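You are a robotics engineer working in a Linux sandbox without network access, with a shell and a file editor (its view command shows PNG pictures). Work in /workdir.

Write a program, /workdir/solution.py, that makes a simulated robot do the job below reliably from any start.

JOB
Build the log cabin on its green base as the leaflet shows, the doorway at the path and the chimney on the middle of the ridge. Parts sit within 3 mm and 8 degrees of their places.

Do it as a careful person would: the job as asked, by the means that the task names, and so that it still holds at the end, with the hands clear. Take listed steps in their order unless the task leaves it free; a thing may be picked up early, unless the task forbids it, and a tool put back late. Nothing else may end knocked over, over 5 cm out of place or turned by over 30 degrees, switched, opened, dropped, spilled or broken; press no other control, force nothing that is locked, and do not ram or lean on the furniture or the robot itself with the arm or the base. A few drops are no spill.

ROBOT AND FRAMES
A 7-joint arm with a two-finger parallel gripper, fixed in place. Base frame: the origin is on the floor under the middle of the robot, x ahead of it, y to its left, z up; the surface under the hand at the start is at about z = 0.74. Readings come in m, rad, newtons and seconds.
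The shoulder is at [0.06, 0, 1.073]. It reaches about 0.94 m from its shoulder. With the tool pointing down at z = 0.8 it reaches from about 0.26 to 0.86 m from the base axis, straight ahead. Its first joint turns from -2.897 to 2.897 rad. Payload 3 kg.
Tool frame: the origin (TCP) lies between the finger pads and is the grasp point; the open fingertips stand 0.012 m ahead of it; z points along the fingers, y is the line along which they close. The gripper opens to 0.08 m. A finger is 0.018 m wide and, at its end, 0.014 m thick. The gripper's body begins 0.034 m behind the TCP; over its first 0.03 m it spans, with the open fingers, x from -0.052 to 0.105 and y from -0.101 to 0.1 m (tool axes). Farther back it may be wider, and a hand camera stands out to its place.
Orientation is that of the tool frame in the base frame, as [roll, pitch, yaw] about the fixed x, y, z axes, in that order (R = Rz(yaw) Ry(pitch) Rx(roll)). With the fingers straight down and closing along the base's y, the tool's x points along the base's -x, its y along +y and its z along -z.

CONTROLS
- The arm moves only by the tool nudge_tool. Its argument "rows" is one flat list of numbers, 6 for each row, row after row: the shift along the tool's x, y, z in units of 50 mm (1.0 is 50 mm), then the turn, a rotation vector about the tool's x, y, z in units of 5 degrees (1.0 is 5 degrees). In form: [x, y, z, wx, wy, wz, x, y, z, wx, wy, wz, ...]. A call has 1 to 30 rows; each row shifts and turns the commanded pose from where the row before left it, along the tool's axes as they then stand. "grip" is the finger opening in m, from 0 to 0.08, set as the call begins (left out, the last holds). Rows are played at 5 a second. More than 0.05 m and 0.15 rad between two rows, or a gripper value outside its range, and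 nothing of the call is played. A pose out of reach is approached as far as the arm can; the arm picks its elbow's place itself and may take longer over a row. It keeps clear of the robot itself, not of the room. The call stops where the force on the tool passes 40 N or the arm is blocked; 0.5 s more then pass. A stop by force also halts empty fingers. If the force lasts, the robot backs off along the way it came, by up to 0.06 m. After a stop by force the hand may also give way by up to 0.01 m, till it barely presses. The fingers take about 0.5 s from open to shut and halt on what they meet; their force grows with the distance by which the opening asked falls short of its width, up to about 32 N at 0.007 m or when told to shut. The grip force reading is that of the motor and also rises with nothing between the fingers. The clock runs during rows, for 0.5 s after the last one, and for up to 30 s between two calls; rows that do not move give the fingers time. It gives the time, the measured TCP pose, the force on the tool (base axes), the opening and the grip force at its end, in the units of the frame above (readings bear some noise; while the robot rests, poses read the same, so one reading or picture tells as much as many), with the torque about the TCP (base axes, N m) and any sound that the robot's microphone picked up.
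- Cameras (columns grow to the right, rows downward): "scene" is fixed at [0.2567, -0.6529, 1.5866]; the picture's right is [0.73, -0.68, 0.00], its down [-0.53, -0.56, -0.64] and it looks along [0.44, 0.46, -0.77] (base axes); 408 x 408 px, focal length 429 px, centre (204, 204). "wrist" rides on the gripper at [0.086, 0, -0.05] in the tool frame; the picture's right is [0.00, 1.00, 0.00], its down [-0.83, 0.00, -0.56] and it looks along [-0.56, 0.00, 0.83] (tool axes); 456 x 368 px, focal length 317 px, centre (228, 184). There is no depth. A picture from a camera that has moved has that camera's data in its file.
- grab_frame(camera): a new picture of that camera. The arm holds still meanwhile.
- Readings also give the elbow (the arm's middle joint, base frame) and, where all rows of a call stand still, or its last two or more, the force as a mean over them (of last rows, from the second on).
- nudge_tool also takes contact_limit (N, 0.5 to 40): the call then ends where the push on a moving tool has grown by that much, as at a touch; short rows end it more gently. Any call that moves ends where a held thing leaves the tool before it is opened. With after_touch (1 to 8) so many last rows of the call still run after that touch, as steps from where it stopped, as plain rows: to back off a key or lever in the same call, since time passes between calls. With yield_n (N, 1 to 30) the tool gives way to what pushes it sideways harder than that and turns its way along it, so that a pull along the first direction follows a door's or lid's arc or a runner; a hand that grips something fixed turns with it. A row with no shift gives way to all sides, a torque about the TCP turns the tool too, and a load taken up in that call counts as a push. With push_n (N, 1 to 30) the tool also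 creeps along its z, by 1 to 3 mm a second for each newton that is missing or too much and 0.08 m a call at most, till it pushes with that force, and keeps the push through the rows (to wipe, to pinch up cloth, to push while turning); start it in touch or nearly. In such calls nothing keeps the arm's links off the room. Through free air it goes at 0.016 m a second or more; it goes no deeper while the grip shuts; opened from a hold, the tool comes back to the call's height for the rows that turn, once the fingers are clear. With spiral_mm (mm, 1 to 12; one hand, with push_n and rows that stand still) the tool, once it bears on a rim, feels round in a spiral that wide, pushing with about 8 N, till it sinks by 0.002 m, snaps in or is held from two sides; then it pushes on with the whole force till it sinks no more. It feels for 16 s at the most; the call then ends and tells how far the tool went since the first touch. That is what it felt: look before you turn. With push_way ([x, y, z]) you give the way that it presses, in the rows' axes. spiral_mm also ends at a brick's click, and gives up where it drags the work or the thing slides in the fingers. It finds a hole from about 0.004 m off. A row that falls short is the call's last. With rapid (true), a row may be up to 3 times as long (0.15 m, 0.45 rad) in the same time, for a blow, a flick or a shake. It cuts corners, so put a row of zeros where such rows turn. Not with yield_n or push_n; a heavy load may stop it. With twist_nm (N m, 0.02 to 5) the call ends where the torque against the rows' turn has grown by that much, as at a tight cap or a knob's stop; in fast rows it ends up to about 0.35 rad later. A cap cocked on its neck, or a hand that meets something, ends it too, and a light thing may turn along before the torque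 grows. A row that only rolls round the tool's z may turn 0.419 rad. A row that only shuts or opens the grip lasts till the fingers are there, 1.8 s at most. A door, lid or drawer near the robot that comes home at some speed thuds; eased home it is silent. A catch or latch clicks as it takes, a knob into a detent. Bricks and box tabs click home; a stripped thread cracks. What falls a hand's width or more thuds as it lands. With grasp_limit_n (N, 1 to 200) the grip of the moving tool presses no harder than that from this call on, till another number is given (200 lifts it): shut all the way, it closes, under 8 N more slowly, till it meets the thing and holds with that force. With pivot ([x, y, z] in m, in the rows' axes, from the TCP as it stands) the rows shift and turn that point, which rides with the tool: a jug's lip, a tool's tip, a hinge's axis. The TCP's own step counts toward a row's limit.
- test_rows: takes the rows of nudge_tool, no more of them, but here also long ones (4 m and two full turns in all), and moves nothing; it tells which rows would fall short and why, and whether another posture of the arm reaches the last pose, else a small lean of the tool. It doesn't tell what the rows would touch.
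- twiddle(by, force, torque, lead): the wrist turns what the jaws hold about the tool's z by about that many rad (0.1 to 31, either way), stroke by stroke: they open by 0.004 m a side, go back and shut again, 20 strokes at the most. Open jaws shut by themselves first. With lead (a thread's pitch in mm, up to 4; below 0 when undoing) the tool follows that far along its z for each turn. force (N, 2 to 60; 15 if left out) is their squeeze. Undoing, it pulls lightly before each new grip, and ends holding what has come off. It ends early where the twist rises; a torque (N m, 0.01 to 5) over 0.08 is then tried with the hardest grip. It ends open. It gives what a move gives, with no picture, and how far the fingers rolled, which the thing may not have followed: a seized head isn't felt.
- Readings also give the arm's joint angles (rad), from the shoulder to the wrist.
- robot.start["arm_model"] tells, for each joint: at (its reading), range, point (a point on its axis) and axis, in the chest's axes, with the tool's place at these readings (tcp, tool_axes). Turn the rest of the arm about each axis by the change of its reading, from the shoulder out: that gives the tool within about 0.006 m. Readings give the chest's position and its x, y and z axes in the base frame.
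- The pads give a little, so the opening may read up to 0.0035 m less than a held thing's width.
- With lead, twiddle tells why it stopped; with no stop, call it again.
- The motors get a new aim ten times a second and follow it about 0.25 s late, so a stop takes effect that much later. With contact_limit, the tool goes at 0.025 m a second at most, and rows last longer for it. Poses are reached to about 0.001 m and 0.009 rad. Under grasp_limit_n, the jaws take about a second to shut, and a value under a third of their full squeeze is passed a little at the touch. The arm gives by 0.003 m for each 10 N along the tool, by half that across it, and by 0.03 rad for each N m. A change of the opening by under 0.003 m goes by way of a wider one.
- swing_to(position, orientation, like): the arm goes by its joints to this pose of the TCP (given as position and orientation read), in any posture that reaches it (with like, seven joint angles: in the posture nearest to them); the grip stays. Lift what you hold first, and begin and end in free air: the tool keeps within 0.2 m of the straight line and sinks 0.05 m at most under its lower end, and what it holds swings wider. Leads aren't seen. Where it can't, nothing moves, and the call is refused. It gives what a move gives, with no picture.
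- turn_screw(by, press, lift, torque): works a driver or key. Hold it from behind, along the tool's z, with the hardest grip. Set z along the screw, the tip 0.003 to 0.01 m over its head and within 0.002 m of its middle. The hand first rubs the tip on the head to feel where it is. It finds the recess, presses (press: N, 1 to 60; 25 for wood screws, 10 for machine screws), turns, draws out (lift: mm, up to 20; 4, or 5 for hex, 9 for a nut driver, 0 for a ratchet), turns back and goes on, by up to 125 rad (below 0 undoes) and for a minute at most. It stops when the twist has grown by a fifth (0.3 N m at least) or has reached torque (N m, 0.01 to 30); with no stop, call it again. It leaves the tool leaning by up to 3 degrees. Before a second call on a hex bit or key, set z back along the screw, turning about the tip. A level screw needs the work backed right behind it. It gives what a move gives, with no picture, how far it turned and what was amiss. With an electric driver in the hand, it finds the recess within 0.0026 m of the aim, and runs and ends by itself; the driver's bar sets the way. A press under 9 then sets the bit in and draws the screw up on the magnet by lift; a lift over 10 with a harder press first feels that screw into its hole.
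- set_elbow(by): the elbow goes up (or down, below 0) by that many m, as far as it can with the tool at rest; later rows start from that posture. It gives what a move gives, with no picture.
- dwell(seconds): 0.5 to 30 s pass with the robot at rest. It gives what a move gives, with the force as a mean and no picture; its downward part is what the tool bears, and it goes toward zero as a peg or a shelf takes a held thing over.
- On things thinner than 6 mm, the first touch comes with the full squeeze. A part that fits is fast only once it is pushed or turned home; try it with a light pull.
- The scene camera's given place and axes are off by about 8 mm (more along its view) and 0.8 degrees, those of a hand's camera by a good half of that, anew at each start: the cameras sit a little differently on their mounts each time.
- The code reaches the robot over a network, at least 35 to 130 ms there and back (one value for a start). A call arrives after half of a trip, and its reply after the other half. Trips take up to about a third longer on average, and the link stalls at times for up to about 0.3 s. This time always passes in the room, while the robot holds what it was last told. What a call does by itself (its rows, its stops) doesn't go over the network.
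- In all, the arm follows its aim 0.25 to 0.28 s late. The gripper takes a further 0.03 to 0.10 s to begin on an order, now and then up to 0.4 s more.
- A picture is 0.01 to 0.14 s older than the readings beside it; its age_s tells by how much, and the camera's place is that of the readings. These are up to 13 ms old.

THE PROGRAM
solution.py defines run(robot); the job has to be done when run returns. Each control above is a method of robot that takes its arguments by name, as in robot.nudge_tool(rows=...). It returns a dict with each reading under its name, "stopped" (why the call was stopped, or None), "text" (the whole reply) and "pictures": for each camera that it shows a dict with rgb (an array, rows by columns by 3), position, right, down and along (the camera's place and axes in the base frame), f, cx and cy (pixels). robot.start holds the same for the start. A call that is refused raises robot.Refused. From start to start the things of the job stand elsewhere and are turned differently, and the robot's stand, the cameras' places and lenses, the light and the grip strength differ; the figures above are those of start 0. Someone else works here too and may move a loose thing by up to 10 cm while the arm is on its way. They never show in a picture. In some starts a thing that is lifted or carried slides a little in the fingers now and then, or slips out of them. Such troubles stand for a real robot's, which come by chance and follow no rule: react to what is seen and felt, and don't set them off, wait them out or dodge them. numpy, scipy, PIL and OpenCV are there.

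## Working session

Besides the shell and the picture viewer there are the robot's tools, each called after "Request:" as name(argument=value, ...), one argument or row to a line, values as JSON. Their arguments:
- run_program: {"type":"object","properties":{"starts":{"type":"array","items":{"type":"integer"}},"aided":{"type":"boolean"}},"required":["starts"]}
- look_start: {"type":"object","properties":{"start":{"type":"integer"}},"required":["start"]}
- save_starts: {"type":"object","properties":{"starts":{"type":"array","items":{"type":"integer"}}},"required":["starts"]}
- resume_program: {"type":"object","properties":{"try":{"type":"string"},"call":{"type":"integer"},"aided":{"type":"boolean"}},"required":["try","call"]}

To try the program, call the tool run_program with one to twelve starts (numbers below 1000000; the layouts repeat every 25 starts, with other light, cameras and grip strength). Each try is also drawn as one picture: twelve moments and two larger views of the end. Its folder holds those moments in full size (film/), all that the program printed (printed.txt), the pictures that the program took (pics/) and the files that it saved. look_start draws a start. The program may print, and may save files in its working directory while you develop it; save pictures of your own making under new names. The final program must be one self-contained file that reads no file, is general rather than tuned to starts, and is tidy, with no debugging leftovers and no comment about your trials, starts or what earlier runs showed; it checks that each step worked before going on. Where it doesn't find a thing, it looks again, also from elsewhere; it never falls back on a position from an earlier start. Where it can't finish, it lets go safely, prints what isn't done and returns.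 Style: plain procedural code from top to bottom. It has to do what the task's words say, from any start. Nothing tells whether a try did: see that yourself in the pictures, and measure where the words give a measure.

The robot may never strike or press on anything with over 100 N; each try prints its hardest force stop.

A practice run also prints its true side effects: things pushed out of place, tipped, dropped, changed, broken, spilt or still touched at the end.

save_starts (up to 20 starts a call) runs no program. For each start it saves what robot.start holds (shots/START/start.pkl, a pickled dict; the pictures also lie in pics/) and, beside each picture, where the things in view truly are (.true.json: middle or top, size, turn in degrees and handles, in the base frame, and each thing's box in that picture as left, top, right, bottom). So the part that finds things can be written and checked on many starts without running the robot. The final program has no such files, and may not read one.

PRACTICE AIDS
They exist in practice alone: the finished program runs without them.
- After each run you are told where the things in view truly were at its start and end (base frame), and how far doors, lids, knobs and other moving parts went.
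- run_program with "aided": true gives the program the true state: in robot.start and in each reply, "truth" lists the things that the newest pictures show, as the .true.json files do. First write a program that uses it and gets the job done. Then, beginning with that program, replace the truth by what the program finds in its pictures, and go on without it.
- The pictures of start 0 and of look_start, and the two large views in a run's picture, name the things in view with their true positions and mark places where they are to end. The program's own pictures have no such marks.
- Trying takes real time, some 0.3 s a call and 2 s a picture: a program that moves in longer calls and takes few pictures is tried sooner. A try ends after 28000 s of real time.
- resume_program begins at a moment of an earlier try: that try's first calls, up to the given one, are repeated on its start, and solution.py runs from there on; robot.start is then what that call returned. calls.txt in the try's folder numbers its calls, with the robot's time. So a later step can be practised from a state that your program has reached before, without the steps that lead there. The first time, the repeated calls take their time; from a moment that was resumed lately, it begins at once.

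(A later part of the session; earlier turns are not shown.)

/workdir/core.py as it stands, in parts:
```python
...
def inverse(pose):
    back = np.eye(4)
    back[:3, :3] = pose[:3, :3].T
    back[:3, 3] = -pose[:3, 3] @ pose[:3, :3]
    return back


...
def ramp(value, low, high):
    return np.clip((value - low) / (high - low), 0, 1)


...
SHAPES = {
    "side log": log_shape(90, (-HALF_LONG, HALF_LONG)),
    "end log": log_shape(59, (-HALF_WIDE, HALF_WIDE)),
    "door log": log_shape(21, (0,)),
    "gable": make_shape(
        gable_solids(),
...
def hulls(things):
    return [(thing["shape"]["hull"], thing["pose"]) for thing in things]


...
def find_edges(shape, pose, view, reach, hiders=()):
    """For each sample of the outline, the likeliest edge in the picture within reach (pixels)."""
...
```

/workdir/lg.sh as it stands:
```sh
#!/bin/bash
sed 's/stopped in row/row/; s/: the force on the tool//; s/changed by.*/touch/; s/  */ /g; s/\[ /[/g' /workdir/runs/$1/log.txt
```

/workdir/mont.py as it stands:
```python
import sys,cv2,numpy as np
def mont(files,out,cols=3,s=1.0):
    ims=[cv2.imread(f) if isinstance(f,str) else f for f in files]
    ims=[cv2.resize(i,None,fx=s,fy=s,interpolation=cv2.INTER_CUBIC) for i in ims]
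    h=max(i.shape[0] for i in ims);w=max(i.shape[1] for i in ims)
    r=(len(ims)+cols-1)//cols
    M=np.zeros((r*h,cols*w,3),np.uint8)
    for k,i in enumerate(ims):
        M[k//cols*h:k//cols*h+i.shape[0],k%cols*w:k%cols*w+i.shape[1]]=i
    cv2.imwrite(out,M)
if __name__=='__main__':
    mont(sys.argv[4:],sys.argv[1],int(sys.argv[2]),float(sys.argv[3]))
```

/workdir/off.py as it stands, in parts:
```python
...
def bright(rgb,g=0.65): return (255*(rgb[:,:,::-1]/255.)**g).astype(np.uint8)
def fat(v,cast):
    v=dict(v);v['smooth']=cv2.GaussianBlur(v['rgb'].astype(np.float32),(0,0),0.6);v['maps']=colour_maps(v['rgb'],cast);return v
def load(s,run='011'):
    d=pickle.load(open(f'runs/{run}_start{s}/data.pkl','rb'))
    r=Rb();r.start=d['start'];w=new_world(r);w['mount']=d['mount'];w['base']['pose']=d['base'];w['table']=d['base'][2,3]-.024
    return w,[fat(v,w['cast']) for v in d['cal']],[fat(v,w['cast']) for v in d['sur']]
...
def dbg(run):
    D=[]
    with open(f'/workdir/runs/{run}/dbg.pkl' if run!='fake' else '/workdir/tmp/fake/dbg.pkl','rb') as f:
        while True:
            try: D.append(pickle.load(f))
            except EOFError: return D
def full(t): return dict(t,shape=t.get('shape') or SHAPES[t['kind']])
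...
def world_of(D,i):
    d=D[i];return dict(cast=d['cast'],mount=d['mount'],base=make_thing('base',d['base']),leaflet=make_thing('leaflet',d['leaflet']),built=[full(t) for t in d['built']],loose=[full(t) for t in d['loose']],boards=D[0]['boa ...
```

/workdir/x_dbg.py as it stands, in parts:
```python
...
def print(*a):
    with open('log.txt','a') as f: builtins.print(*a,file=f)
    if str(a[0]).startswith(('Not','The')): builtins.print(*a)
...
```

```bash
cd /workdir && cat fake.py off.py sv.py; ./lg.sh 015_start7 | cut -c1-200 | sed -n 1,140p
```

```text
"""Kinematic stand-in for smoke tests: python3 fake.py LAYOUT [events]"""
import sys,os,pickle,time
sys.path.insert(0,'/workdir')
import numpy as np,cv2
from core import *
COL=dict(wood=(170,100,50),red=(190,45,25),green=(35,120,55),grey=(135,132,128),lawn=(115,150,65),path=(225,210,170),paper=(225,225,222),board=(105,82,62))
class Fake:
    class Refused(Exception): pass
    def __init__(s,lay,events=(),seed=0):
        d=pickle.load(open(f'/workdir/tmp/lay{lay}.pkl','rb'));s.rng=np.random.default_rng(seed)
        s.start=pickle.load(open(f'/workdir/shots/{lay}/start.pkl','rb'))
        w=new_world(s);s.w=w;s.lens=w['lens'];s.aim=s.tool=w['tool'];s.width=.08;s.t=0;s.held=None;s.calls=0
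        w['base']['pose']=d['base'];w['leaflet']['pose']=d['leaflet'];w['boards']=d['boards'];w['table']=d['base'][2,3]-.024
        w['loose']=[make_thing(t['kind'],t['pose']) for t in d['loose']];s.mount=stepped(np.eye(4),s.rng.normal(size=6)*[.003,.003,.003,.005,.005,.005])
        s.events=list(events);s.n=0;s.since=0
    def things(s): w=s.w;return [w['base'],w['leaflet']]+w['boards']+w['loose']
    def grab_frame(s,camera):
        if camera=='scene': return {'pictures':{'scene':s.start['pictures']['scene']}}
        nom=s.tool@s.lens;cam=nom@s.mount;H,W=368,456
        v,u=np.mgrid[:H,:W];rays=np.dstack([(u+.5-228)/317,(v+.5-184)/317,np.ones((H,W))])
        im=np.full((H,W,3),(112,110,105),np.float32);zb=np.full((H,W),np.inf)
        items=[(t['shape']['solids'],t['pose']) for t in s.things()]+[([dict(box(-9,9,*sorted((k*s.width*500,k*(s.width*500+14))),-34,12),colour='f') for k in(1,-1)],s.tool)]
        for solids,pose in items:
            rel=inverse(cam)@pose;back=inverse(rel)
            for so in solids:
                c=apply(rel,so['corners'])
                if c[:,2].max()<.001: continue
                p=c[:,:2]/np.maximum(c[:,2:],.001)*317+(228,184);a=np.clip(p.min(0)-1,0,(W,H)).astype(int);b=np.clip(p.max(0)+2,0,(W,H)).astype(int)
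                if (b<=a).any(): continue
                sl=np.s_[a[1]:b[1],a[0]:b[0]];r=rays[sl];pts=apply(back,r.reshape(-1,3));z=first_hit([so],back[:3,3],pts).reshape(r.shape[:2]);m=z<zb[sl]
                if not m.any(): continue
                h=back[:3,3]+(pts[m.ravel()]-back[:3,3])*z[m][:,None];f=np.argmax(h@so['planes'][:,:3].T-so['planes'][:,3],1)
                sh=np.clip(.5+so['planes'][:,:3]@pose[:3,:3].T@[-.12,.2,.5],.2,1.1)
                im[sl][m]=sh[f][:,None]*COL.get(so['colour'],(30,30,30));zb[sl][m]=z[m]
        im=cv2.GaussianBlur(im,(0,0),.7)+s.rng.normal(size=(H,W,1))*1.0
        return {'pictures':{'wrist':dict(rgb=np.clip(im,0,255).astype(np.uint8),position=nom[:3,3],right=nom[:3,0],down=nom[:3,1],along=nom[:3,2],f=317,cx=228,cy=184)}}
    def depth(s,tool):
        pts=apply(tool,np.vstack([HAND_BODY,finger_points(s.width+.001)]+([apply(s.held[1],s.held[0]['shape']['samples'][:,0])] if s.held else [])))
        d=pts[:,2].min()-s.w['table']
        for t in s.things():
            if s.held and t is s.held[0]: continue
            l=apply(inverse(t['pose']),pts);l=l[(abs(l)<abs(t['shape']['corners']).max(0)+.001).all(1)]
            if len(l): d=min([d]+[outside(so,l).min() for so in t['shape']['solids']])
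        return -d
    def test_rows(s,rows): return {'text':'every row is in reach'}
    def nudge_tool(s,rows,grip=None,contact_limit=None,**k):
        rows=np.reshape(rows,(-1,6))*np.repeat([.05,5*DEG],3);s.calls+=1;stop=None
        if len(rows)>30 or np.linalg.norm(rows[:,:3],axis=1).max()>.05 or np.linalg.norm(rows[:,3:],axis=1).max()>.15: raise s.Refused('rows')
        if grip is not None:
            if s.held and grip>s.width: s.held=None
            if not s.held:
                old,s.width=s.width,grip
                for t in s.w['loose']:
                    h=inverse(s.tool)@t['pose'];l=apply(h,t['shape']['samples'][:,0]);l=l[(abs(l[:,0])<.009)&(l[:,2]<.012)&(l[:,2]>-.02)&(abs(l[:,1])<old/2+.002)]
                    if len(l) and np.ptp(l[:,1])>grip:
                        ax=np.argmax(abs(h[1,:3]));r=np.cross(h[:3,ax]*np.sign(h[1,ax]),(0,1,0))
                        if np.linalg.norm(r)<.25: h=turn(*r)@h;l=apply(turn(*r),l)
                        s.held=[t,shift(y=-(l[:,1].max()+l[:,1].min())/2)@h];s.width=np.ptp(l[:,1])-.001;s.n+=1;s.since=0;break
        d0=max(s.depth(s.tool),0);err=s.rng.normal(size=6)*[.0003,.0003,.0002,.001,.001,.003]
        for r in rows:
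            aim=stepped(s.aim,r);s.t+=.2;s.since+=1
            if s.depth(stepped(aim,err))>d0+.0004:
                stop='stopped: force'
                if contact_limit is None: print('FAKE: COLLISION at',round(s.t),aim[:3,3])
                break
            s.aim=aim;s.tool=stepped(aim,err)
            if s.held: s.held[0]['pose']=s.tool@s.held[1]
            for e in list(s.events):
                if e[1]==s.n and s.since>=e[2]:
                    s.events.remove(e);print('FAKE: event',e,round(s.t))
                    if e[0]=='slide' and s.held: s.held[1]=shift(e[3]*MM,0,e[4]*MM)@turn(y=e[5]*DEG)@s.held[1]
                    if e[0]=='drop' and s.held:
                        t=s.held[0];t['pose']=resting(s.w,t['shape'],shift(*t['pose'][:3,3])@turn(z=heading(t['pose'][:3,0]))@turn(x=e[3]*DEG));s.held=None;s.width=0;stop='stopped: left the tool'
                    if e[0]=='base':
                        b=s.w['base']
                        for t in [t for t in s.w['loose'] if (abs(apply(inverse(b['pose']),t['pose'][:3,3])[:2])<(.1,.06)).all()]+[b]: t['pose']=shift(e[3]*MM,e[4]*MM)@t['pose']
                    if e[0]=='move':
                        t=min(s.w['loose'],key=lambda t:np.linalg.norm(t['pose'][:3,3]-s.tool[:3,3]));t['pose']=resting(s.w,t['shape'],shift(e[3]*MM,e[4]*MM)@t['pose'])
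            if stop: break
        s.t+=.5
        return dict(position=s.tool[:3,3].tolist(),orientation=Rotation.from_matrix(s.tool[:3,:3]).as_euler('xyz').tolist(),wrist_force=[0,0,0],ft_torque=[0,0,0],gripper_width=s.width,grip_force=0,stopped=stop,text='',clock=round(s.t,1))
    def report(s):
        out=[]
        for kind,place in STEPS:
            g=min((gap_between(s.w['base']['pose']@place,t['pose']@a) for t in s.w['loose'] if t['kind']==kind for a in t['shape']['alike']),key=lambda g:g[0]+g[1]*.02)
            out.append('%.1f'%(g[0]/MM)+('!' if g[0]>.003 or g[1]>8*DEG else ''))
        print('FAKE:',round(s.t),'s',s.calls,'calls',' '.join(out))
if __name__=='__main__':
    os.makedirs('/workdir/tmp/fake',exist_ok=True);os.chdir('/workdir/tmp/fake');os.system('rm -f log.txt dbg.pkl')
    import runpy
    r=Fake(int(sys.argv[1]),eval(sys.argv[2]) if len(sys.argv)>2 else ());t=time.time()
    runpy.run_path('/workdir/solution.py')['run'](r);r.report();print('real',round(time.time()-t))
import pickle,json,time,glob
from core import *
from mont import mont
np.set_printoptions(precision=2,suppress=True,linewidth=170)
U=np.repeat([MM,DEG],3)
class Rb: pass
def bright(rgb,g=0.65): return (255*(rgb[:,:,::-1]/255.)**g).astype(np.uint8)
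def fat(v,cast):
    v=dict(v);v['smooth']=cv2.GaussianBlur(v['rgb'].astype(np.float32),(0,0),0.6);v['maps']=colour_maps(v['rgb'],cast);return v
def load(s,run='011'):
    d=pickle.load(open(f'runs/{run}_start{s}/data.pkl','rb'))
    r=Rb();r.start=d['start'];w=new_world(r);w['mount']=d['mount'];w['base']['pose']=d['base'];w['table']=d['base'][2,3]-.024
    return w,[fat(v,w['cast']) for v in d['cal']],[fat(v,w['cast']) for v in d['sur']]
def draw(v,things,s=2,hiders=()):
    im=cv2.resize(bright(v['rgb']),None,fx=s,fy=s,interpolation=cv2.INTER_CUBIC)
    for t in things:
        idx,px,n,rim=outline(t.get('shape') or SHAPES[t['kind']],t['pose'],v,hiders)
        for u,r in zip(px,rim): cv2.circle(im,tuple(np.round(((u+.5)*s-.5)*8).astype(int)),5,(255,255,0) if r else (255,0,255),-1,cv2.LINE_AA,3)
    return im
def truth(s):
    T={}
    for c in('scene','wrist'):
        for x in json.load(open(f'shots/{s%25}/pics/000_{c}.true.json'))['things']: T[tuple(x['centre'])]=x
    return list(T.values())
STARTS=[2,4,5,7,8,15,16,19,21,24]
def dbg(run):
    D=[]
    with open(f'/workdir/runs/{run}/dbg.pkl' if run!='fake' else '/workdir/tmp/fake/dbg.pkl','rb') as f:
        while True:
            try: D.append(pickle.load(f))
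            except EOFError: return D
def full(t): return dict(t,shape=t.get('shape') or SHAPES[t['kind']])
def show(d,s=1,label=''):
    im=draw(d['view'],[d['part']] if d['tag']!='end' else [],s);cv2.putText(im,f"{label} {d['tag']}",(3,14),0,.5,(255,255,255),1);return im
def world_of(D,i):
    d=D[i];return dict(cast=d['cast'],mount=d['mount'],base=make_thing('base',d['base']),leaflet=make_thing('leaflet',d['leaflet']),built=[full(t) for t in d['built']],loose=[full(t) for t in d['loose']],boards=D[0]['boards'],shoulder=d['shoulder'],lens=d['lens'],table=d['table'],tool=d['view']['tool'],aim=d['view']['tool'])
# sv.py cols scale run:i,j,k run:i ...
import sys
from off import *
ims=[]
for a in sys.argv[3:]:
    r,idx=a.split(':');D=dbg(r)
    ims+=[show(D[int(i)],1,r[-4:]+' '+i) for i in idx.split(',')]
mont(ims,'/workdir/tmp/a.png',int(sys.argv[1]),float(sys.argv[2]))
cal [0. 0. 0.02 0. 0. 0. 0.85 0.88 0.8 0.8 0.84 0.82]
 chim 0.126 [454.52 -475.19 754.27] 0.8590272381315526
found 19 mount [-5.03 -1.89 -2.75 -0.33 -0.01 -0.05] [622.74 -87.97 763.67]
door log t 48.2 from [572.79 58.6 757.79] grasp [0. 0. 8.] 0 0.062 True
 0 hover [-0.08 1.3 -0.38 0.66 0.59 1.83] [0.8 0.8 0.81 0.65]
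 1 down [-0.06 -0.77 0.77 0.77 0.1 1.18] [0.73] 0.68 [-1.36 -0.44 1.09 0.06 0.57 1.23] 1.0
 width 0.0414 27.1 [0.4, 0.4, -0.8]
 2 hold [-0.03 0.02 0.33 0.22 -0.01 0.02] 0.6 0.0
 3 hold [-0. -0.15 0.07 0.02 -0.01 0.01] 0.65 0.036
 ready [0.33 -0.19 6.91 0.06 0.09 -0.13] [0.5, -0.4, 0.3]
 seat [0.18 0.43 -0.09 0.06 0.09 -0.13] [0.3, 0.2, 1.1] [0.01, -0.06, -0.01] row 9 touch
 4 placed [0.31 0.05 0.01 -0.33 0.01 0.02] [0.78]
 5 base [-0.05 0.35 0. 0. 0. -0.02] 0 0.0
door log t 84.7 from [631.93 86.12 757.48] grasp [0. 0. 8.] 0 0.062 True
 6 hover [0.15 0.71 0.47 -0.38 0.06 0.39] [0.82 0.82 0.82 0.68]
 7 down [0.05 -0.02 0.1 0.84 0.01 -0.21] [0.74] 0.687 [-0.09 0.29 0.35 0.18 1.07 -0.21] 1.0
 width 0.0413 26.7 [-0.8, 0.0, 0.3]
 8 hold [-0.04 1.28 0.47 0.61 -0. 0.01] 0.53 0.093
door log t 105.0 from [693.61 58.66 757.92] grasp [0. 0. 8.] 0 0.062 True
 9 hover [0.24 0.56 0.11 0.09 -0.19 0.35] [0.84 0.84 0.84 0.6 ]
 10 down [0.03 0.18 -0.23 0.49 0.01 0.15] [0.79] 0.741 [-0.47 -0.69 -0.9 -0.07 0.59 -0.07] 1.0
 width 0.0414 27.1 [-1.0, -0.1, -0.5]
 11 hold [-0.01 0.12 0.56 0.46 0. -0.01] 0.63 0.067
 12 hold [-0.1 0.04 0.33 0.3 -0. 0.01] 0.61 0.005
 ready [0.17 0.31 7.62 0.08 -0.21 0.16] [-0.5, -0.3, -0.1]
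 seat [0.5 0.69 -0.58 0.08 -0.21 0.16] [1.1, -0.2, 1.1] [0.02, -0.04, 0.0] row 10 touch
 13 placed [0.2 -0.94 1.24 0.04 0.14 -0.11] [0.79]
 14 base [0.16 0.13 0. -0. 0. -0.02] 0 0.0
end log t 131.6 from [642.31 -278.51 758.07] grasp [0. 0. 7.] 0 0.034 True
 15 hover [-0.1 -0.47 0.48 -0.3 0.27 0.06] [0.84 0.84 0.84 0.18]
 16 down [-0.33 0.01 0.33 0.07 0.1 -0.03] [0.79] 0.723 [-0.49 0.75 0.48 -0.01 0.1 0.1 ] 1.0
 width 0.0139 26.6 [-0.9, 0.5, 0.1]
 17 hold [0.03 -0.09 0.05 0. 0.15 0.03] 0.81 0.07
 18 hold [0.02 -0.18 0.04 0. 0.13 0.07] 0.7 0.0
 ready [-0.05 -0.07 6.91 -0.1 -0.15 0.05] [0.2, -0.8, 0.6]
 seat [-0.2 -0.35 0.61 0.02 0.14 0.05] [-0.4, -0.7, 0.9] [-0.05, -0.01, 0.03] row 9 touch
 19 placed [0.41 -0.5 0.94 -0.09 -0.16 -0.05] [0.76]
 20 base [0.1 0.38 0. 0. 0. -0.02] 0 0.0
side log t 154.9 from [551.55 218.05 758.23] grasp [-15. 0. 7.] 0 0.034 True
 21 hover [-0.01 -0.4 0.4 -0.85 -0.05 -0.01] [0.86 0.87 0.86 0.35]
 22 down [-0.01 0.01 0.18 0.1 0.07 -0. ] [0.82] 0.716 [0.04 0.14 0.53 0.04 -0.25 0.26] 1.0
 width 0.014 27.4 [1.0, 0.1, 0.6]
 23 hold [0.1 -0.08 -0.02 0. -0.48 0.1 ] 0.73 0.0
 24 hold [0.24 0.04 -0.15 -0. -0.44 0.05] 0.66 0.0
 ready [0.51 0.07 7.17 0.09 -0.04 0.04] [1.0, -0.1, -0.5]
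 seat [0.48 -0.13 1.54 0.09 0.08 0.04] [-0.2, 0.1, 1.0] [0.0, 0.07, -0.02] row 9 touch
 25 placed [0. 0.24 0.04 0.19 -0.06 0.28] [0.79]
 26 base [-0.33 0.06 0. -0. 0. -0.04] 0 0.002
side log t 182.9 from [686.46 216.81 758.46] grasp [-15. 0. 7.] 0 0.034 True
 27 hover [-0.18 -0.61 0.23 -0.36 0.27 -0.13] [0.82 0.82 0.82 0.36]
 28 down [0.07 -0.14 0.11 -0.32 0.09 0.1 ] [0.74] 0.701 [-0.58 0.33 0.52 -0.07 -0.02 0.07] 1.0
 width 0.0138 26.6 [0.2, 0.3, -0.2]
 29 hold [0.01 -0.08 0.09 0. -0.09 0.07] 0.73 0.0
 30 hold [0.17 -0.04 -0.09 0. -0.38 0. ] 0.68 0.003
 ready [-0.05 0.19 6.77 -0.32 -0.1 -0.02] [0.0, 0.2, -0.1]
 seat [-0.06 0.32 1.14 -0.32 0.02 0.1 ] [0.5, 0.8, 1.5] [-0.03, 0.06, 0.04] row 9 touch
 31 placed [-0.09 0.3 0.84 -0.26 0.25 0.16] [0.81]
 32 base [-0.25 0.43 0. 0. 0. -0.03] 0 0.002
door log t 209.6 from [493.05 102.5 758.15] grasp [0. 0. 8.] 0 0.062 True
 33 hover [0.03 0.4 0. -0.14 0.71 -0.5 ] [0.79 0.8 0.8 0.61]
 34 down [0.08 0.01 0.13 0.49 -0.02 -0.46] [0.69] 0.591 [0.03 -0.33 -0.02 0.08 0.41 -0.28] 1.0
 width 0.0413 27.2 [0.4, -0.9, 1.0]
 35 hold [0.07 -0.51 0.39 0.28 -0. 0.01] 0.63 0.0
 36 hold [0.09 -0.81 0.15 0.27 -0.01 0.02] 0.64 0.01
 ready [0.04 -0.47 6.7 0.24 0.03 0.15] [-0.9, -0.6, -0.7]
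 seat [-0.34 -0.15 0.3 0.12 0.09 -0.02] [-0.2, 0.4, 0.1] [-0.01, -0.02, 0.01] row 8 touch
 37 placed [-0.26 -0.68 0.33 0.17 0.02 0.14] [0.67]
 38 base [-0.25 0.41 0. 0. 0. -0.04] 0 0.001
door log t 236.4 from [629.31 51.12 755.12] grasp [-14. -8. 0.] 90 0.039 False
 39 hover [0.31 -0.61 0.05 0. 0.19 0.59] [0.75 0.74 0.3 0.31]
 40 down [-0.59 -0.55 -0.03 0.04 -0.05 0.39] [0.73] 0.724 [-0.48 0.32 1.67 0.03 -0.23 0.14] 1.0
 width 0.0184 27.1 [0.5, -0.4, 0.6]
 41 hold [0.5 -0.09 -0.01 0. 0. 0.01] 0.35 0.0
 42 hold [0.09 -0.03 0. 0. 0. -0.01] 0.46 0.059
 ready [0.05 -6.94 -0.2 0.02 0.28 -0.17] [-0.3, -0.1, -0.5]
 seat [0.33 -0.52 -0.28 -0.03 0.28 -0.06] [-0.2, 0.4, -0.1] [-0.03, 0.01, 0.02] row 8 touch
 43 placed [0.32 -0.15 -0.2 0.03 0.94 0.46] [0.8]
door log t 259.4 from [403.52 89.7 747.19] grasp [-14. -8. 0.] 90 0.039 False
 44 hover [0.39 0.89 0.22 0.05 0.64 0.23] [0.74 0.74 0.45 0.45]
 45 down [-0.55 -0.59 0.02 -0.13 0.08 0.61] [0.7] 0.618 [-0.83 0.01 0.98 -0.21 -0.55 -0.09] 1.0
 width 0.0185 27.1 [-0.3, 0.4, 0.3]
 46 hold [0.88 -0.49 0.01 0. 0. 0.36] 0.54 0.055
 47 hold [0.61 -0.25 -0. 0. 0. 0.22] 0.49 0.073
 ready [-0.1 -6.28 0.04 0.03 -0.13 0.09] [0.0, -1.2, -0.4]
 seat [0.36 0.02 0.28 0.03 -0.24 0.09] [0.6, 0.2, 0.2] [0.02, 0.03, -0.01] row 9 touch
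 48 placed [0.99 -0.15 0.56 0. 0.23 0.31] [0.79]
door log t 279.7 from [403.43 90.24 746.66] grasp [-14. -8. 0.] 90 0.039 False
 49 hover [0.68 0.13 0.05 0.1 0.41 0.37] [0.8 0.8 0.46 0.47]
 50 down [-0.39 -0.4 -0.01 0.13 -0.1 0.39] [0.73] 0.596 [0.1 -0.19 0.44 0.17 -0.45 0.2 ] 1.0
 width 0.0183 27.1 [0.8, -0.6, 0.9]
 51 hold [0.63 -0.25 0.02 -0. -0. 0.17] 0.49 0.062
 52 hold [0.8 -0.21 -0.01 -0. -0. 0.15] 0.47 0.072
 ready [-0.16 -6.64 -0.25 -0.03 -0.24 0.11] [0.2, 0.4, -0.4]
 seat [-0.09 -0.14 0.04 -0.03 -0.24 0.11] [-0.5, -0.2, 0.2] [-0.02, 0.02, -0.02] row 10 touch
 53 placed [0.45 0.27 0.2 -0.06 -0.13 0.41] [0.76]
door log t 300.2 from [403.03 89.92 746.81] grasp [-14. -8. 0.] 90 0.039 False
 54 hover [0.55 -0.05 -0.06 -0.09 0.18 0.56] [0.83 0.83 0.38 0.45]
 55 down [-0.16 -0.17 0.01 0.12 0. 0.31] [0.77] 0.657 [-0.45 0.08 0.96 -0.21 -0.81 -0.07] 1.0
 width 0.0182 27.5 [0.1, 0.1, -0.3]
 56 hold [0.01 -0.06 -0.01 0. 0. 0.13] 0.46 0.065
 57 hold [-0.28 0.08 -0.01 0. 0. 0.01] 0.48 0.079
 ready [-0.02 -6.62 0.18 0.09 -0.13 -0.11] [-0.3, -0.2, 0.1]
 seat [0.03 -0.52 0.38 0.09 -0.13 -0.11] [0.3, 0.2, -0.7] [0.0, 0.02, 0.0] row 9 touch
 58 placed [0.28 -0.01 0.4 0.06 0.41 0.56] [0.79]
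door log t 322.5 from [403.08 90.27 747.19] grasp [-14. -8. 0.] 90 0.039 False
 59 hover [-0.29 0.27 0.17 -0.07 0.49 0.46] [0.81 0.81 0.45 0.45]
 60 down [-0.26 -0.28 -0.08 0.11 -0.1 0.5 ] [0.72] 0.568 [-0.48 -0.38 1.01 -0.08 -0.46 0.07] 1.0
 width 0.0185 27.0 [0.2, -0.9, -0.9]
 61 hold [-0.81 0.21 -0. -0. -0. 0.11] 0.54 0.051
 62 hold [-0.6 0.17 -0.02 -0. 0. 0.13] 0.53 0.084
 ready [0.16 -6.35 0.34 -0.09 -0.12 -0.06] [-1.0, -0.3, 0.0]
 seat [0.04 -2.85 0.27 -0.09 -0.12 -0.06] [0.5, 0.2, 0.4] [0.03, -0.01, 0.04] row 6 touch
 63 hold [-0.59 0.14 -0.02 -0. 0. 0.19] 0.47 0.0
 ready [-0.24 -6.65 -0.08 -0.09 -0.12 -0.06] [-0.1, 0.4, -0.6]
 seat [-0.41 -2.65 0.06 -0.09 -0.12 -0.06] [-0.3, 0.1, 0.2] [0.01, -0.04, 0.02] row 6 touch
 64 hold [-0.43 0.16 -0.05 0. 0. 0.2 ] 0.45 0.0
 ready [0.64 -7.62 -0.2 0.09 0.05 0.05] [-0.6, 0.1, 0.2]
 seat [0.35 -2.52 -0.13 0.09 0.05 0.05] [-0.6, 0.1, -0.2] [0.01, -0.02, 0.01] row 6 touch
 65 hold [-0.52 0.17 -0.03 -0. 0. 0.16] 0.56 0.0
 ready [-0.67 -7.12 -0.11 0.09 0.05 0.05] [-0.3, 0.2, 0.4]
 seat [-0.66 -2.52 -0.52 0.09 0.05 0.05] [0.2, 0.4, 0.7] [-0.03, 0.0, -0.01] row 8 touch
 66 hold [-0.66 0.17 -0.04 0. 0. 0.21] 0.48 0.0
 ready [0.32 -6.42 0.18 0.09 0.05 0.05] [0.1, 0.5, -0.4]
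 seat [0.22 -2.42 0.21 0.09 0.05 0.05] [-0.2, 0.2, 1.6] [-0.01, 0.0, 0.01] row 6 touch
 67 hold [-0.77 0.13 -0.01 -0. 0. 0.13] 0.42 0.0
 ready [0.36 -8.02 0.38 0.09 0.05 0.05] [0.0, -0.5, -0.7]
 seat [-0.02 -2.42 0.05 0.09 0.05 0.05] [0.1, -0.7, 0.5] [-0.03, 0.01, 0.0] row 8 touch
 68 placed [0.55 -0.11 0.25 0.08 0.03 0.46] [0.81]
door log t 368.0 from [403.11 89.95 749.09] grasp [23.9 -9.9 0. ] 90 0.039 False
 69 hover [0.26 1. 0.24 0.17 0.25 -0.52] [0.77 0.76 0.54 0.53]
 70 down [-0.25 0.56 -0.19 -0.41 -0.07 -0.8 ] [0.72] 0.671 [-0.24 0.14 0.4 -0.18 0.85 -0.23] 1.0
 width 0.0186 26.9 [-0.4, -0.2, 0.6]
 71 hold [0.12 -0.52 -0.02 -0. 0. -0.54] 0.8 0.0
 72 hold [0.32 0.22 -0.34 0.02 -0.02 -0.49] 0.67 0.0
 ready [7.17 0.27 0.12 -0.03 0.07 0.44] [0.5, 0.7, 0.1]
 seat [0.37 0.7 0.23 -0.03 0.07 0.44] [0.7, -1.3, 0.4] [-0.03, 0.01, -0.02] row 9 touch
 73 placed [0.82 0.66 -0.2 -1.62 0.02 -0.97] [0.87]
door log t 392.6 from [402.76 90.53 761.05] grasp [21.19 0. 7.71] 50 0.034 False
 74 hover [0.05 -0.03 -0.57 -1.08 -0.6 0.14] [0.67 0.68 0.01 0.3 ]
 75 down [0.12 -0.03 0.75 0.1 -0.24 0.16] [0.61] 0.51 [0.97 0.21 1.64 -0.26 0.22 -0.14] 1.0
```

```bash
cd /workdir && python3 sv.py 2 1.5 015_start7:142,143,144,145
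```

```text
(no output)
```

View /workdir/tmp/a.png

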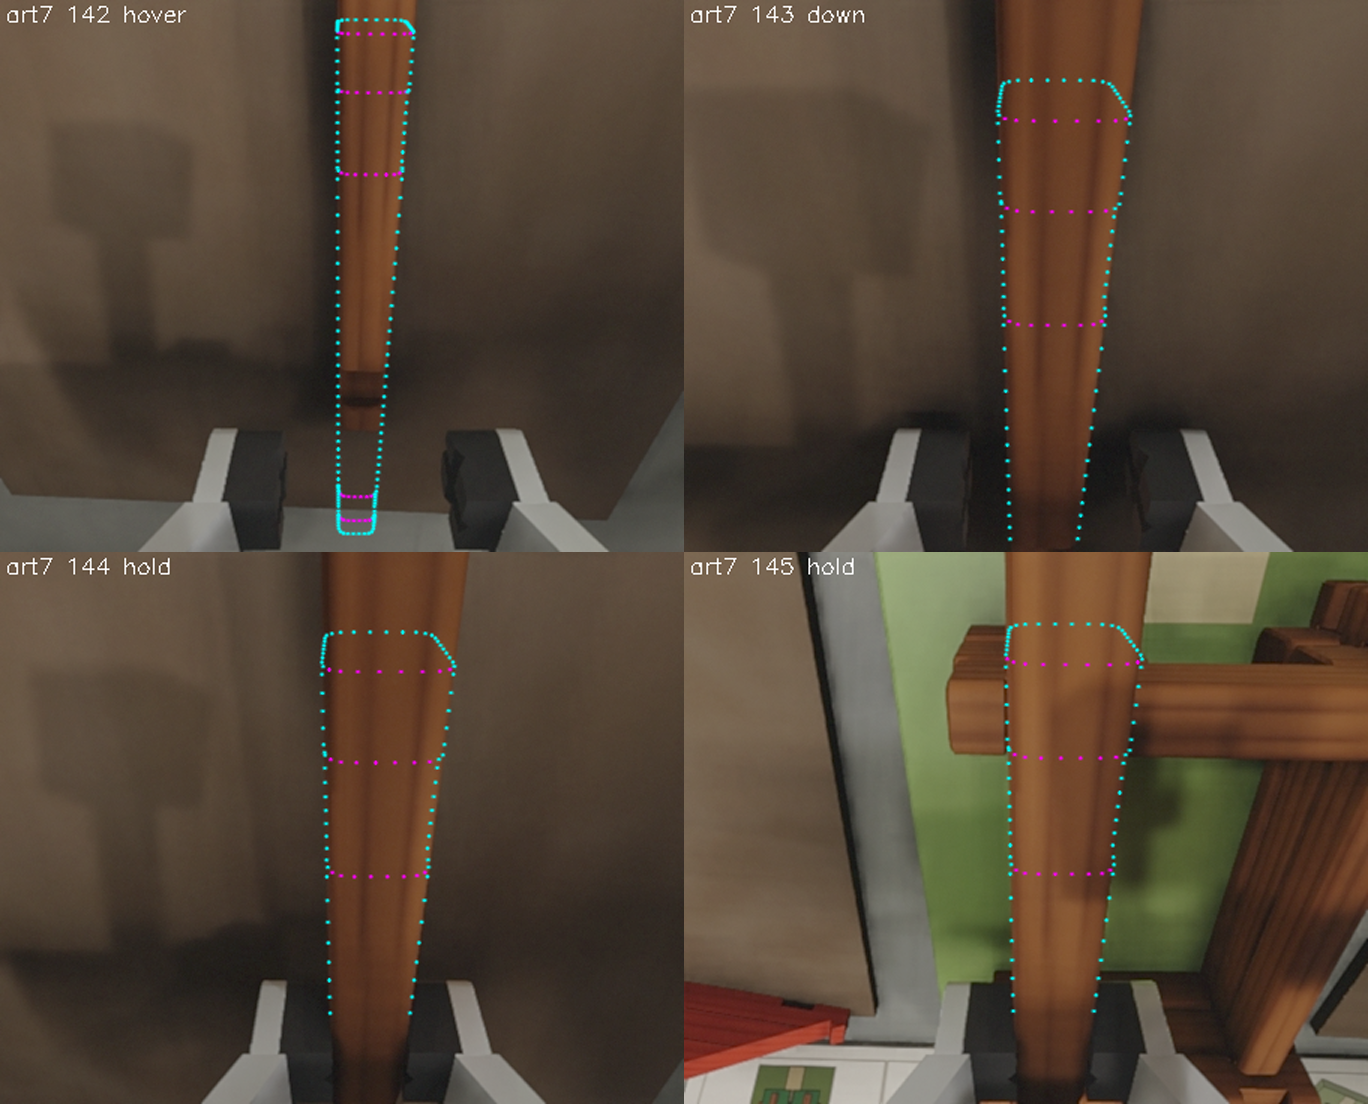

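```bash
cd /workdir && cat > tmp/t10.py <<'E'
import sys;sys.path.insert(0,'.')
from off import *
def sides(shape,pose,views,hiders=()):
    marks, weights = np.zeros(6), np.full(6, 1e-6)
    for view in views:
        edges = find_edges(shape, pose, view, 2, hiders)
        if edges:
            sd = edges["normals"] @ (inverse(pose) @ view["camera"])[:3, :2].T
            shares = np.maximum(np.c_[sd, -sd], 0) ** 4 * edges["rim"][:, None]
            marks += ramp(edges["trust"], 0.1, 0.6) * np.exp(-(edges["offsets"] / 1.3) ** 2) @ shares
            weights += shares.sum(0)
    return marks/weights,weights
for r in ('015_start0','015_start7'):
    D=dbg(r)
    for i,d in enumerate(D):
        if d['tag'] in('hover',):
            w=world_of(D,i);v=fat(d['view'],d['cast']);p=d['part']
            hid=hulls([t for t in w['loose'] if np.abs(t['pose']-p['pose']).max()>1e-9])
            m,wt=sides(SHAPES[p['kind']],p['pose'],[v],hid)
            print(r[-1],i,p['kind'][:6],' '.join('%.2f/%-3d'%(a,b) for a,b in zip(m,wt)))
E
python3 tmp/t10.py
```

```text
0 0 door l 0.80/22  0.87/10  0.87/2   0.62/23  0.79/9   0.79/1  
0 7 door l 0.65/21  0.94/10  0.94/2   0.90/22  0.86/9   0.86/1  
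0 13 end lo 0.94/3   0.96/54  0.94/0   0.47/4   0.84/56  0.47/0  
0 19 side l 0.94/3   0.95/57  0.94/0   0.67/0   0.74/57  0.64/0  
0 25 side l 0.93/3   0.94/57  0.93/0   0.90/0   0.76/59  0.89/0  
0 31 door l 0.72/22  0.94/10  0.94/2   0.79/23  0.64/9   0.64/2  
0 37 door l 0.58/21  0.92/10  0.92/2   0.83/22  0.81/9   0.81/1  
0 43 end lo 0.98/3   0.92/54  0.98/0   0.48/4   0.87/54  0.47/0  
0 50 side l 0.94/3   0.97/56  0.94/0   0.93/0   0.78/56  0.92/0  
0 56 side l 0.96/3   0.96/56  0.96/0   0.99/0   0.85/56  0.98/0  
0 63 end lo 0.88/3   0.89/53  0.88/0   0.79/3   0.87/57  0.79/1  
0 71 end lo 0.97/3   0.92/55  0.97/0   0.34/4   0.83/55  0.33/0  
0 77 side l 0.97/3   0.91/57  0.97/0   0.66/0   0.94/59  0.65/0  
0 83 side l 0.98/0   0.92/61  0.98/3   0.02/0   0.87/63  0.02/3  
0 89 gable 0.99/3   0.96/67  0.99/0   0.99/3   0.94/74  0.99/0  
0 104 gable 1.00/0   0.83/36  1.00/3   0.00/0   0.88/36  0.00/3  
0 113 roof p 0.95/9   0.93/74  0.95/1   0.95/4   0.89/59  0.95/0  
0 128 roof p 0.95/9   0.92/59  0.95/1   0.96/4   0.89/65  0.96/0  
0 143 chimne 0.88/27  0.98/5   0.98/1   0.90/26  0.92/6   0.92/1  
7 0 door l 0.68/22  0.94/10  0.94/2   0.90/22  0.69/9   0.69/1  
7 6 door l 0.61/22  0.94/10  0.94/2   0.92/22  0.81/9   0.81/2  
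7 9 door l 0.68/21  0.93/10  0.93/2   0.90/22  0.86/9   0.86/2  
7 15 end lo 0.94/3   0.95/53  0.94/0   0.48/3   0.84/57  0.48/0  
7 21 side l 0.93/3   0.93/59  0.93/0   0.83/4   0.80/66  0.83/1  
7 27 side l 0.92/3   0.92/59  0.93/0   0.73/4   0.73/66  0.73/1  
7 33 door l 0.74/22  0.90/10  0.90/2   0.75/22  0.81/9   0.81/2  
7 39 door l 0.93/6   0.76/1   0.75/25  0.76/6   0.93/1   0.60/28 
7 44 door l 0.98/6   0.54/1   0.68/25  0.54/6   0.98/1   0.78/27 
7 49 door l 0.94/6   0.69/1   0.68/25  0.69/6   0.94/1   0.90/27 
7 54 door l 0.99/6   0.76/1   0.75/25  0.76/6   0.99/1   0.85/27 
7 59 door l 0.98/6   0.71/1   0.75/25  0.71/6   0.98/1   0.81/27 
7 69 door l 0.69/18  0.69/0   0.71/24  0.86/15  0.86/0   0.81/26 
7 74 door l 0.96/8   0.84/26  0.05/0   0.05/7   0.68/47  0.97/0  
7 79 door l 0.79/21  0.89/10  0.89/2   0.72/22  0.91/9   0.91/2  
7 94 end lo 0.92/3   0.90/53  0.92/0   0.43/3   0.86/59  0.43/0  
7 100 side l 0.94/3   0.91/61  0.94/0   0.84/4   0.95/66  0.84/1  
7 106 side l 0.98/3   0.93/61  0.98/0   0.87/4   0.88/66  0.86/1  
7 112 end lo 0.97/3   0.93/53  0.97/0   0.25/3   0.76/57  0.25/0  
7 127 end lo 0.87/3   0.92/53  0.87/0   0.31/3   0.85/57  0.32/0  
7 142 side l 0.06/3   0.54/60  0.06/0   0.02/4   0.61/66  0.02/1  
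7 157 side l 0.97/1   0.93/61  0.97/1   0.78/2   0.83/95  0.78/1  
7 163 gable 0.93/3   0.95/68  0.93/0   0.95/3   0.98/73  0.95/0  
7 175 gable 0.99/0   0.94/37  0.99/3   0.77/0   0.89/37  0.77/3  
7 190 roof p 0.99/6   0.98/63  0.99/1   0.79/13  0.83/60  0.79/3  
7 205 roof p 0.96/3   0.70/65  0.96/0   0.30/0   0.90/49  0.00/0  
7 207 roof p 0.88/7   0.86/71  0.88/1   0.00/0   0.86/66  0.62/0  
7 209 roof p 0.92/8   0.95/64  0.92/2   0.46/0   0.77/69  0.92/0  
7 211 roof p 0.93/9   0.95/71  0.93/2   0.56/0   0.72/71  0.91/0  
7 213 roof p 0.94/8   0.90/75  0.94/2   0.96/4   0.80/77  0.95/1  
7 215 roof p 0.93/8   0.97/66  0.93/2   0.56/0   0.72/69  0.94/0  
7 217 roof p 0.97/8   0.94/68  0.97/2   0.84/4   0.74/76  0.84/1  
7 218 roof p 0.97/7   0.95/68  0.97/2   0.95/4   0.70/76  0.96/1  
```

```bash
cd /workdir && cat > tmp/t11.py <<'E'
import sys;sys.path.insert(0,'.')
from off import *
ims=[]
for s in (4,7,19):
    w,cal,sur=load(s)
    print(len(sur))
    for k in (6,7,8): ims.append(bright(sur[k]['rgb']))
mont(ims,'tmp/a.png',3,1)
E
python3 tmp/t11.py
```

```text
8Traceback (most recent call last):
  File "/workdir/tmp/t11.py", line 7, in <module>
    for k in (6,7,8): ims.append(bright(sur[k]['rgb']))
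                                        ~~~^^^
IndexError: list index out of range
```

View /workdir/tmp/a.png

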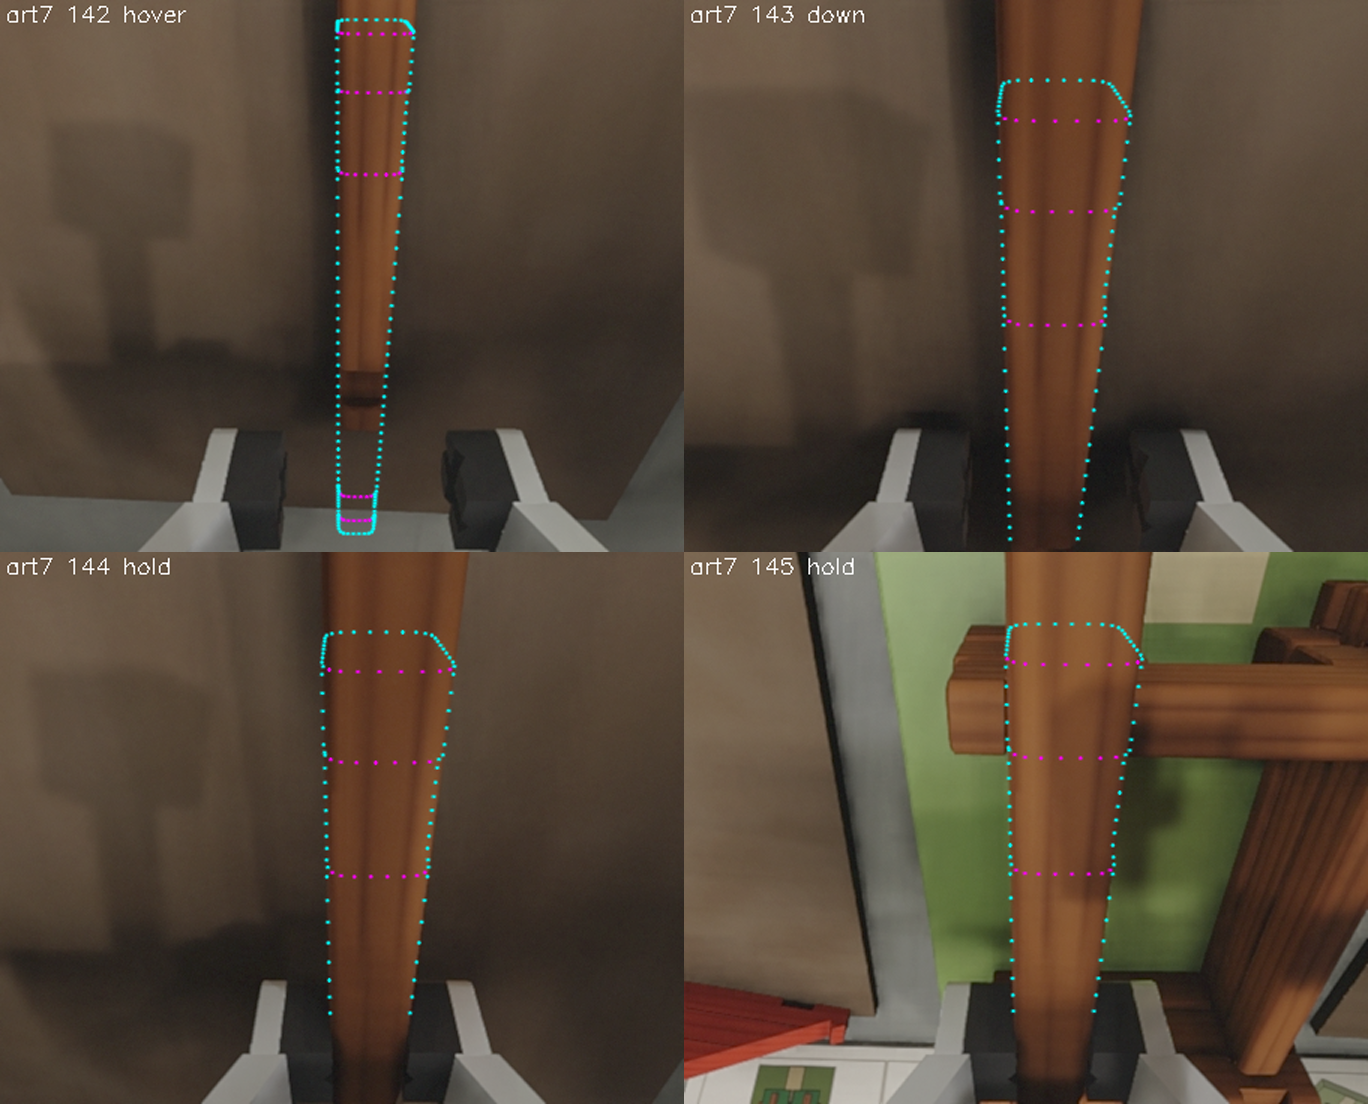

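```bash
cd /workdir && sed -i 's/for k in (6,7,8)/for k in (4,5,6)/' tmp/t11.py && python3 tmp/t11.py && cat tmp/t3.py tmp/t6.py
```

```text
8
8
8
import sys; sys.path.insert(0,'/workdir')
from off import *
W=pickle.load(open('tmp/W.pkl','rb'))
NM={'side wall log':'side log','end wall log':'end log','door log':'door log','cabin gable':'gable'}
L={}
for s in STARTS:
    w,C,S=load(s);w['leaflet'],w['boards']=W[s]
    t=time.time();plan=make_plan(w,S,10*MM)
    for k in ('roof panel','gable','side log','end log','door log'): find_coloured(w,S,plan,k)
    print(s,len(w['loose']),round(time.time()-t,1))
    T=truth(s);L[s]=w['loose']
    for p in w['loose']:
        c=[x for x in T if np.linalg.norm(np.array(x['centre'])-p['pose'][:3,3])<.015]
        e=(p['pose'][:3,3]-c[0]['centre'])/MM if c else np.zeros(3)
        tl=np.arccos(abs(p['pose'][2,2]))/DEG
        if s==2 or abs(e).max()>2 or p['score']<.7 or (c and abs(tl-c[0]['tilt'])>6): print('  ',p['kind'],p['scores'],e,round(tl),c and c[0]['tilt'])
pickle.dump(L,open('tmp/L.pkl','wb'))
import sys; sys.path.insert(0,'/workdir')
from off import *
W=pickle.load(open('tmp/W.pkl','rb'));L=pickle.load(open('tmp/L.pkl','rb'))
print({k:len(v) for k,v in GRASPS.items()})
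for s in STARTS:
    w,C,S=load(s);w['leaflet'],w['boards']=W[s];w['loose']=L[s]
    find_parts(w,S);out=[];t=time.time()
    for kind,place in STEPS:
        for k in range(4):
            m=plan_move(w,kind,w['base']['pose']@place)
            if m is None: out.append(kind+' NONE');p=[p for p in w['loose'] if p['kind']==kind];p and forget(w,p[0]);break
            out.append('%s%d/%d/%d%s'%(kind[0],m['grasp']['pose'][0,3]/MM,round(lean(m['grasp']['pose'])/DEG),round(m['opening']/MM),'' if m['final'] else '*'))
            m['part']['pose']=m['goal']
            if m['final']: forget(w,m['part']);break
        w['built'].append(make_thing(kind,w['base']['pose']@place))
    print(s,' '.join(out),round(time.time()-t,1))
```

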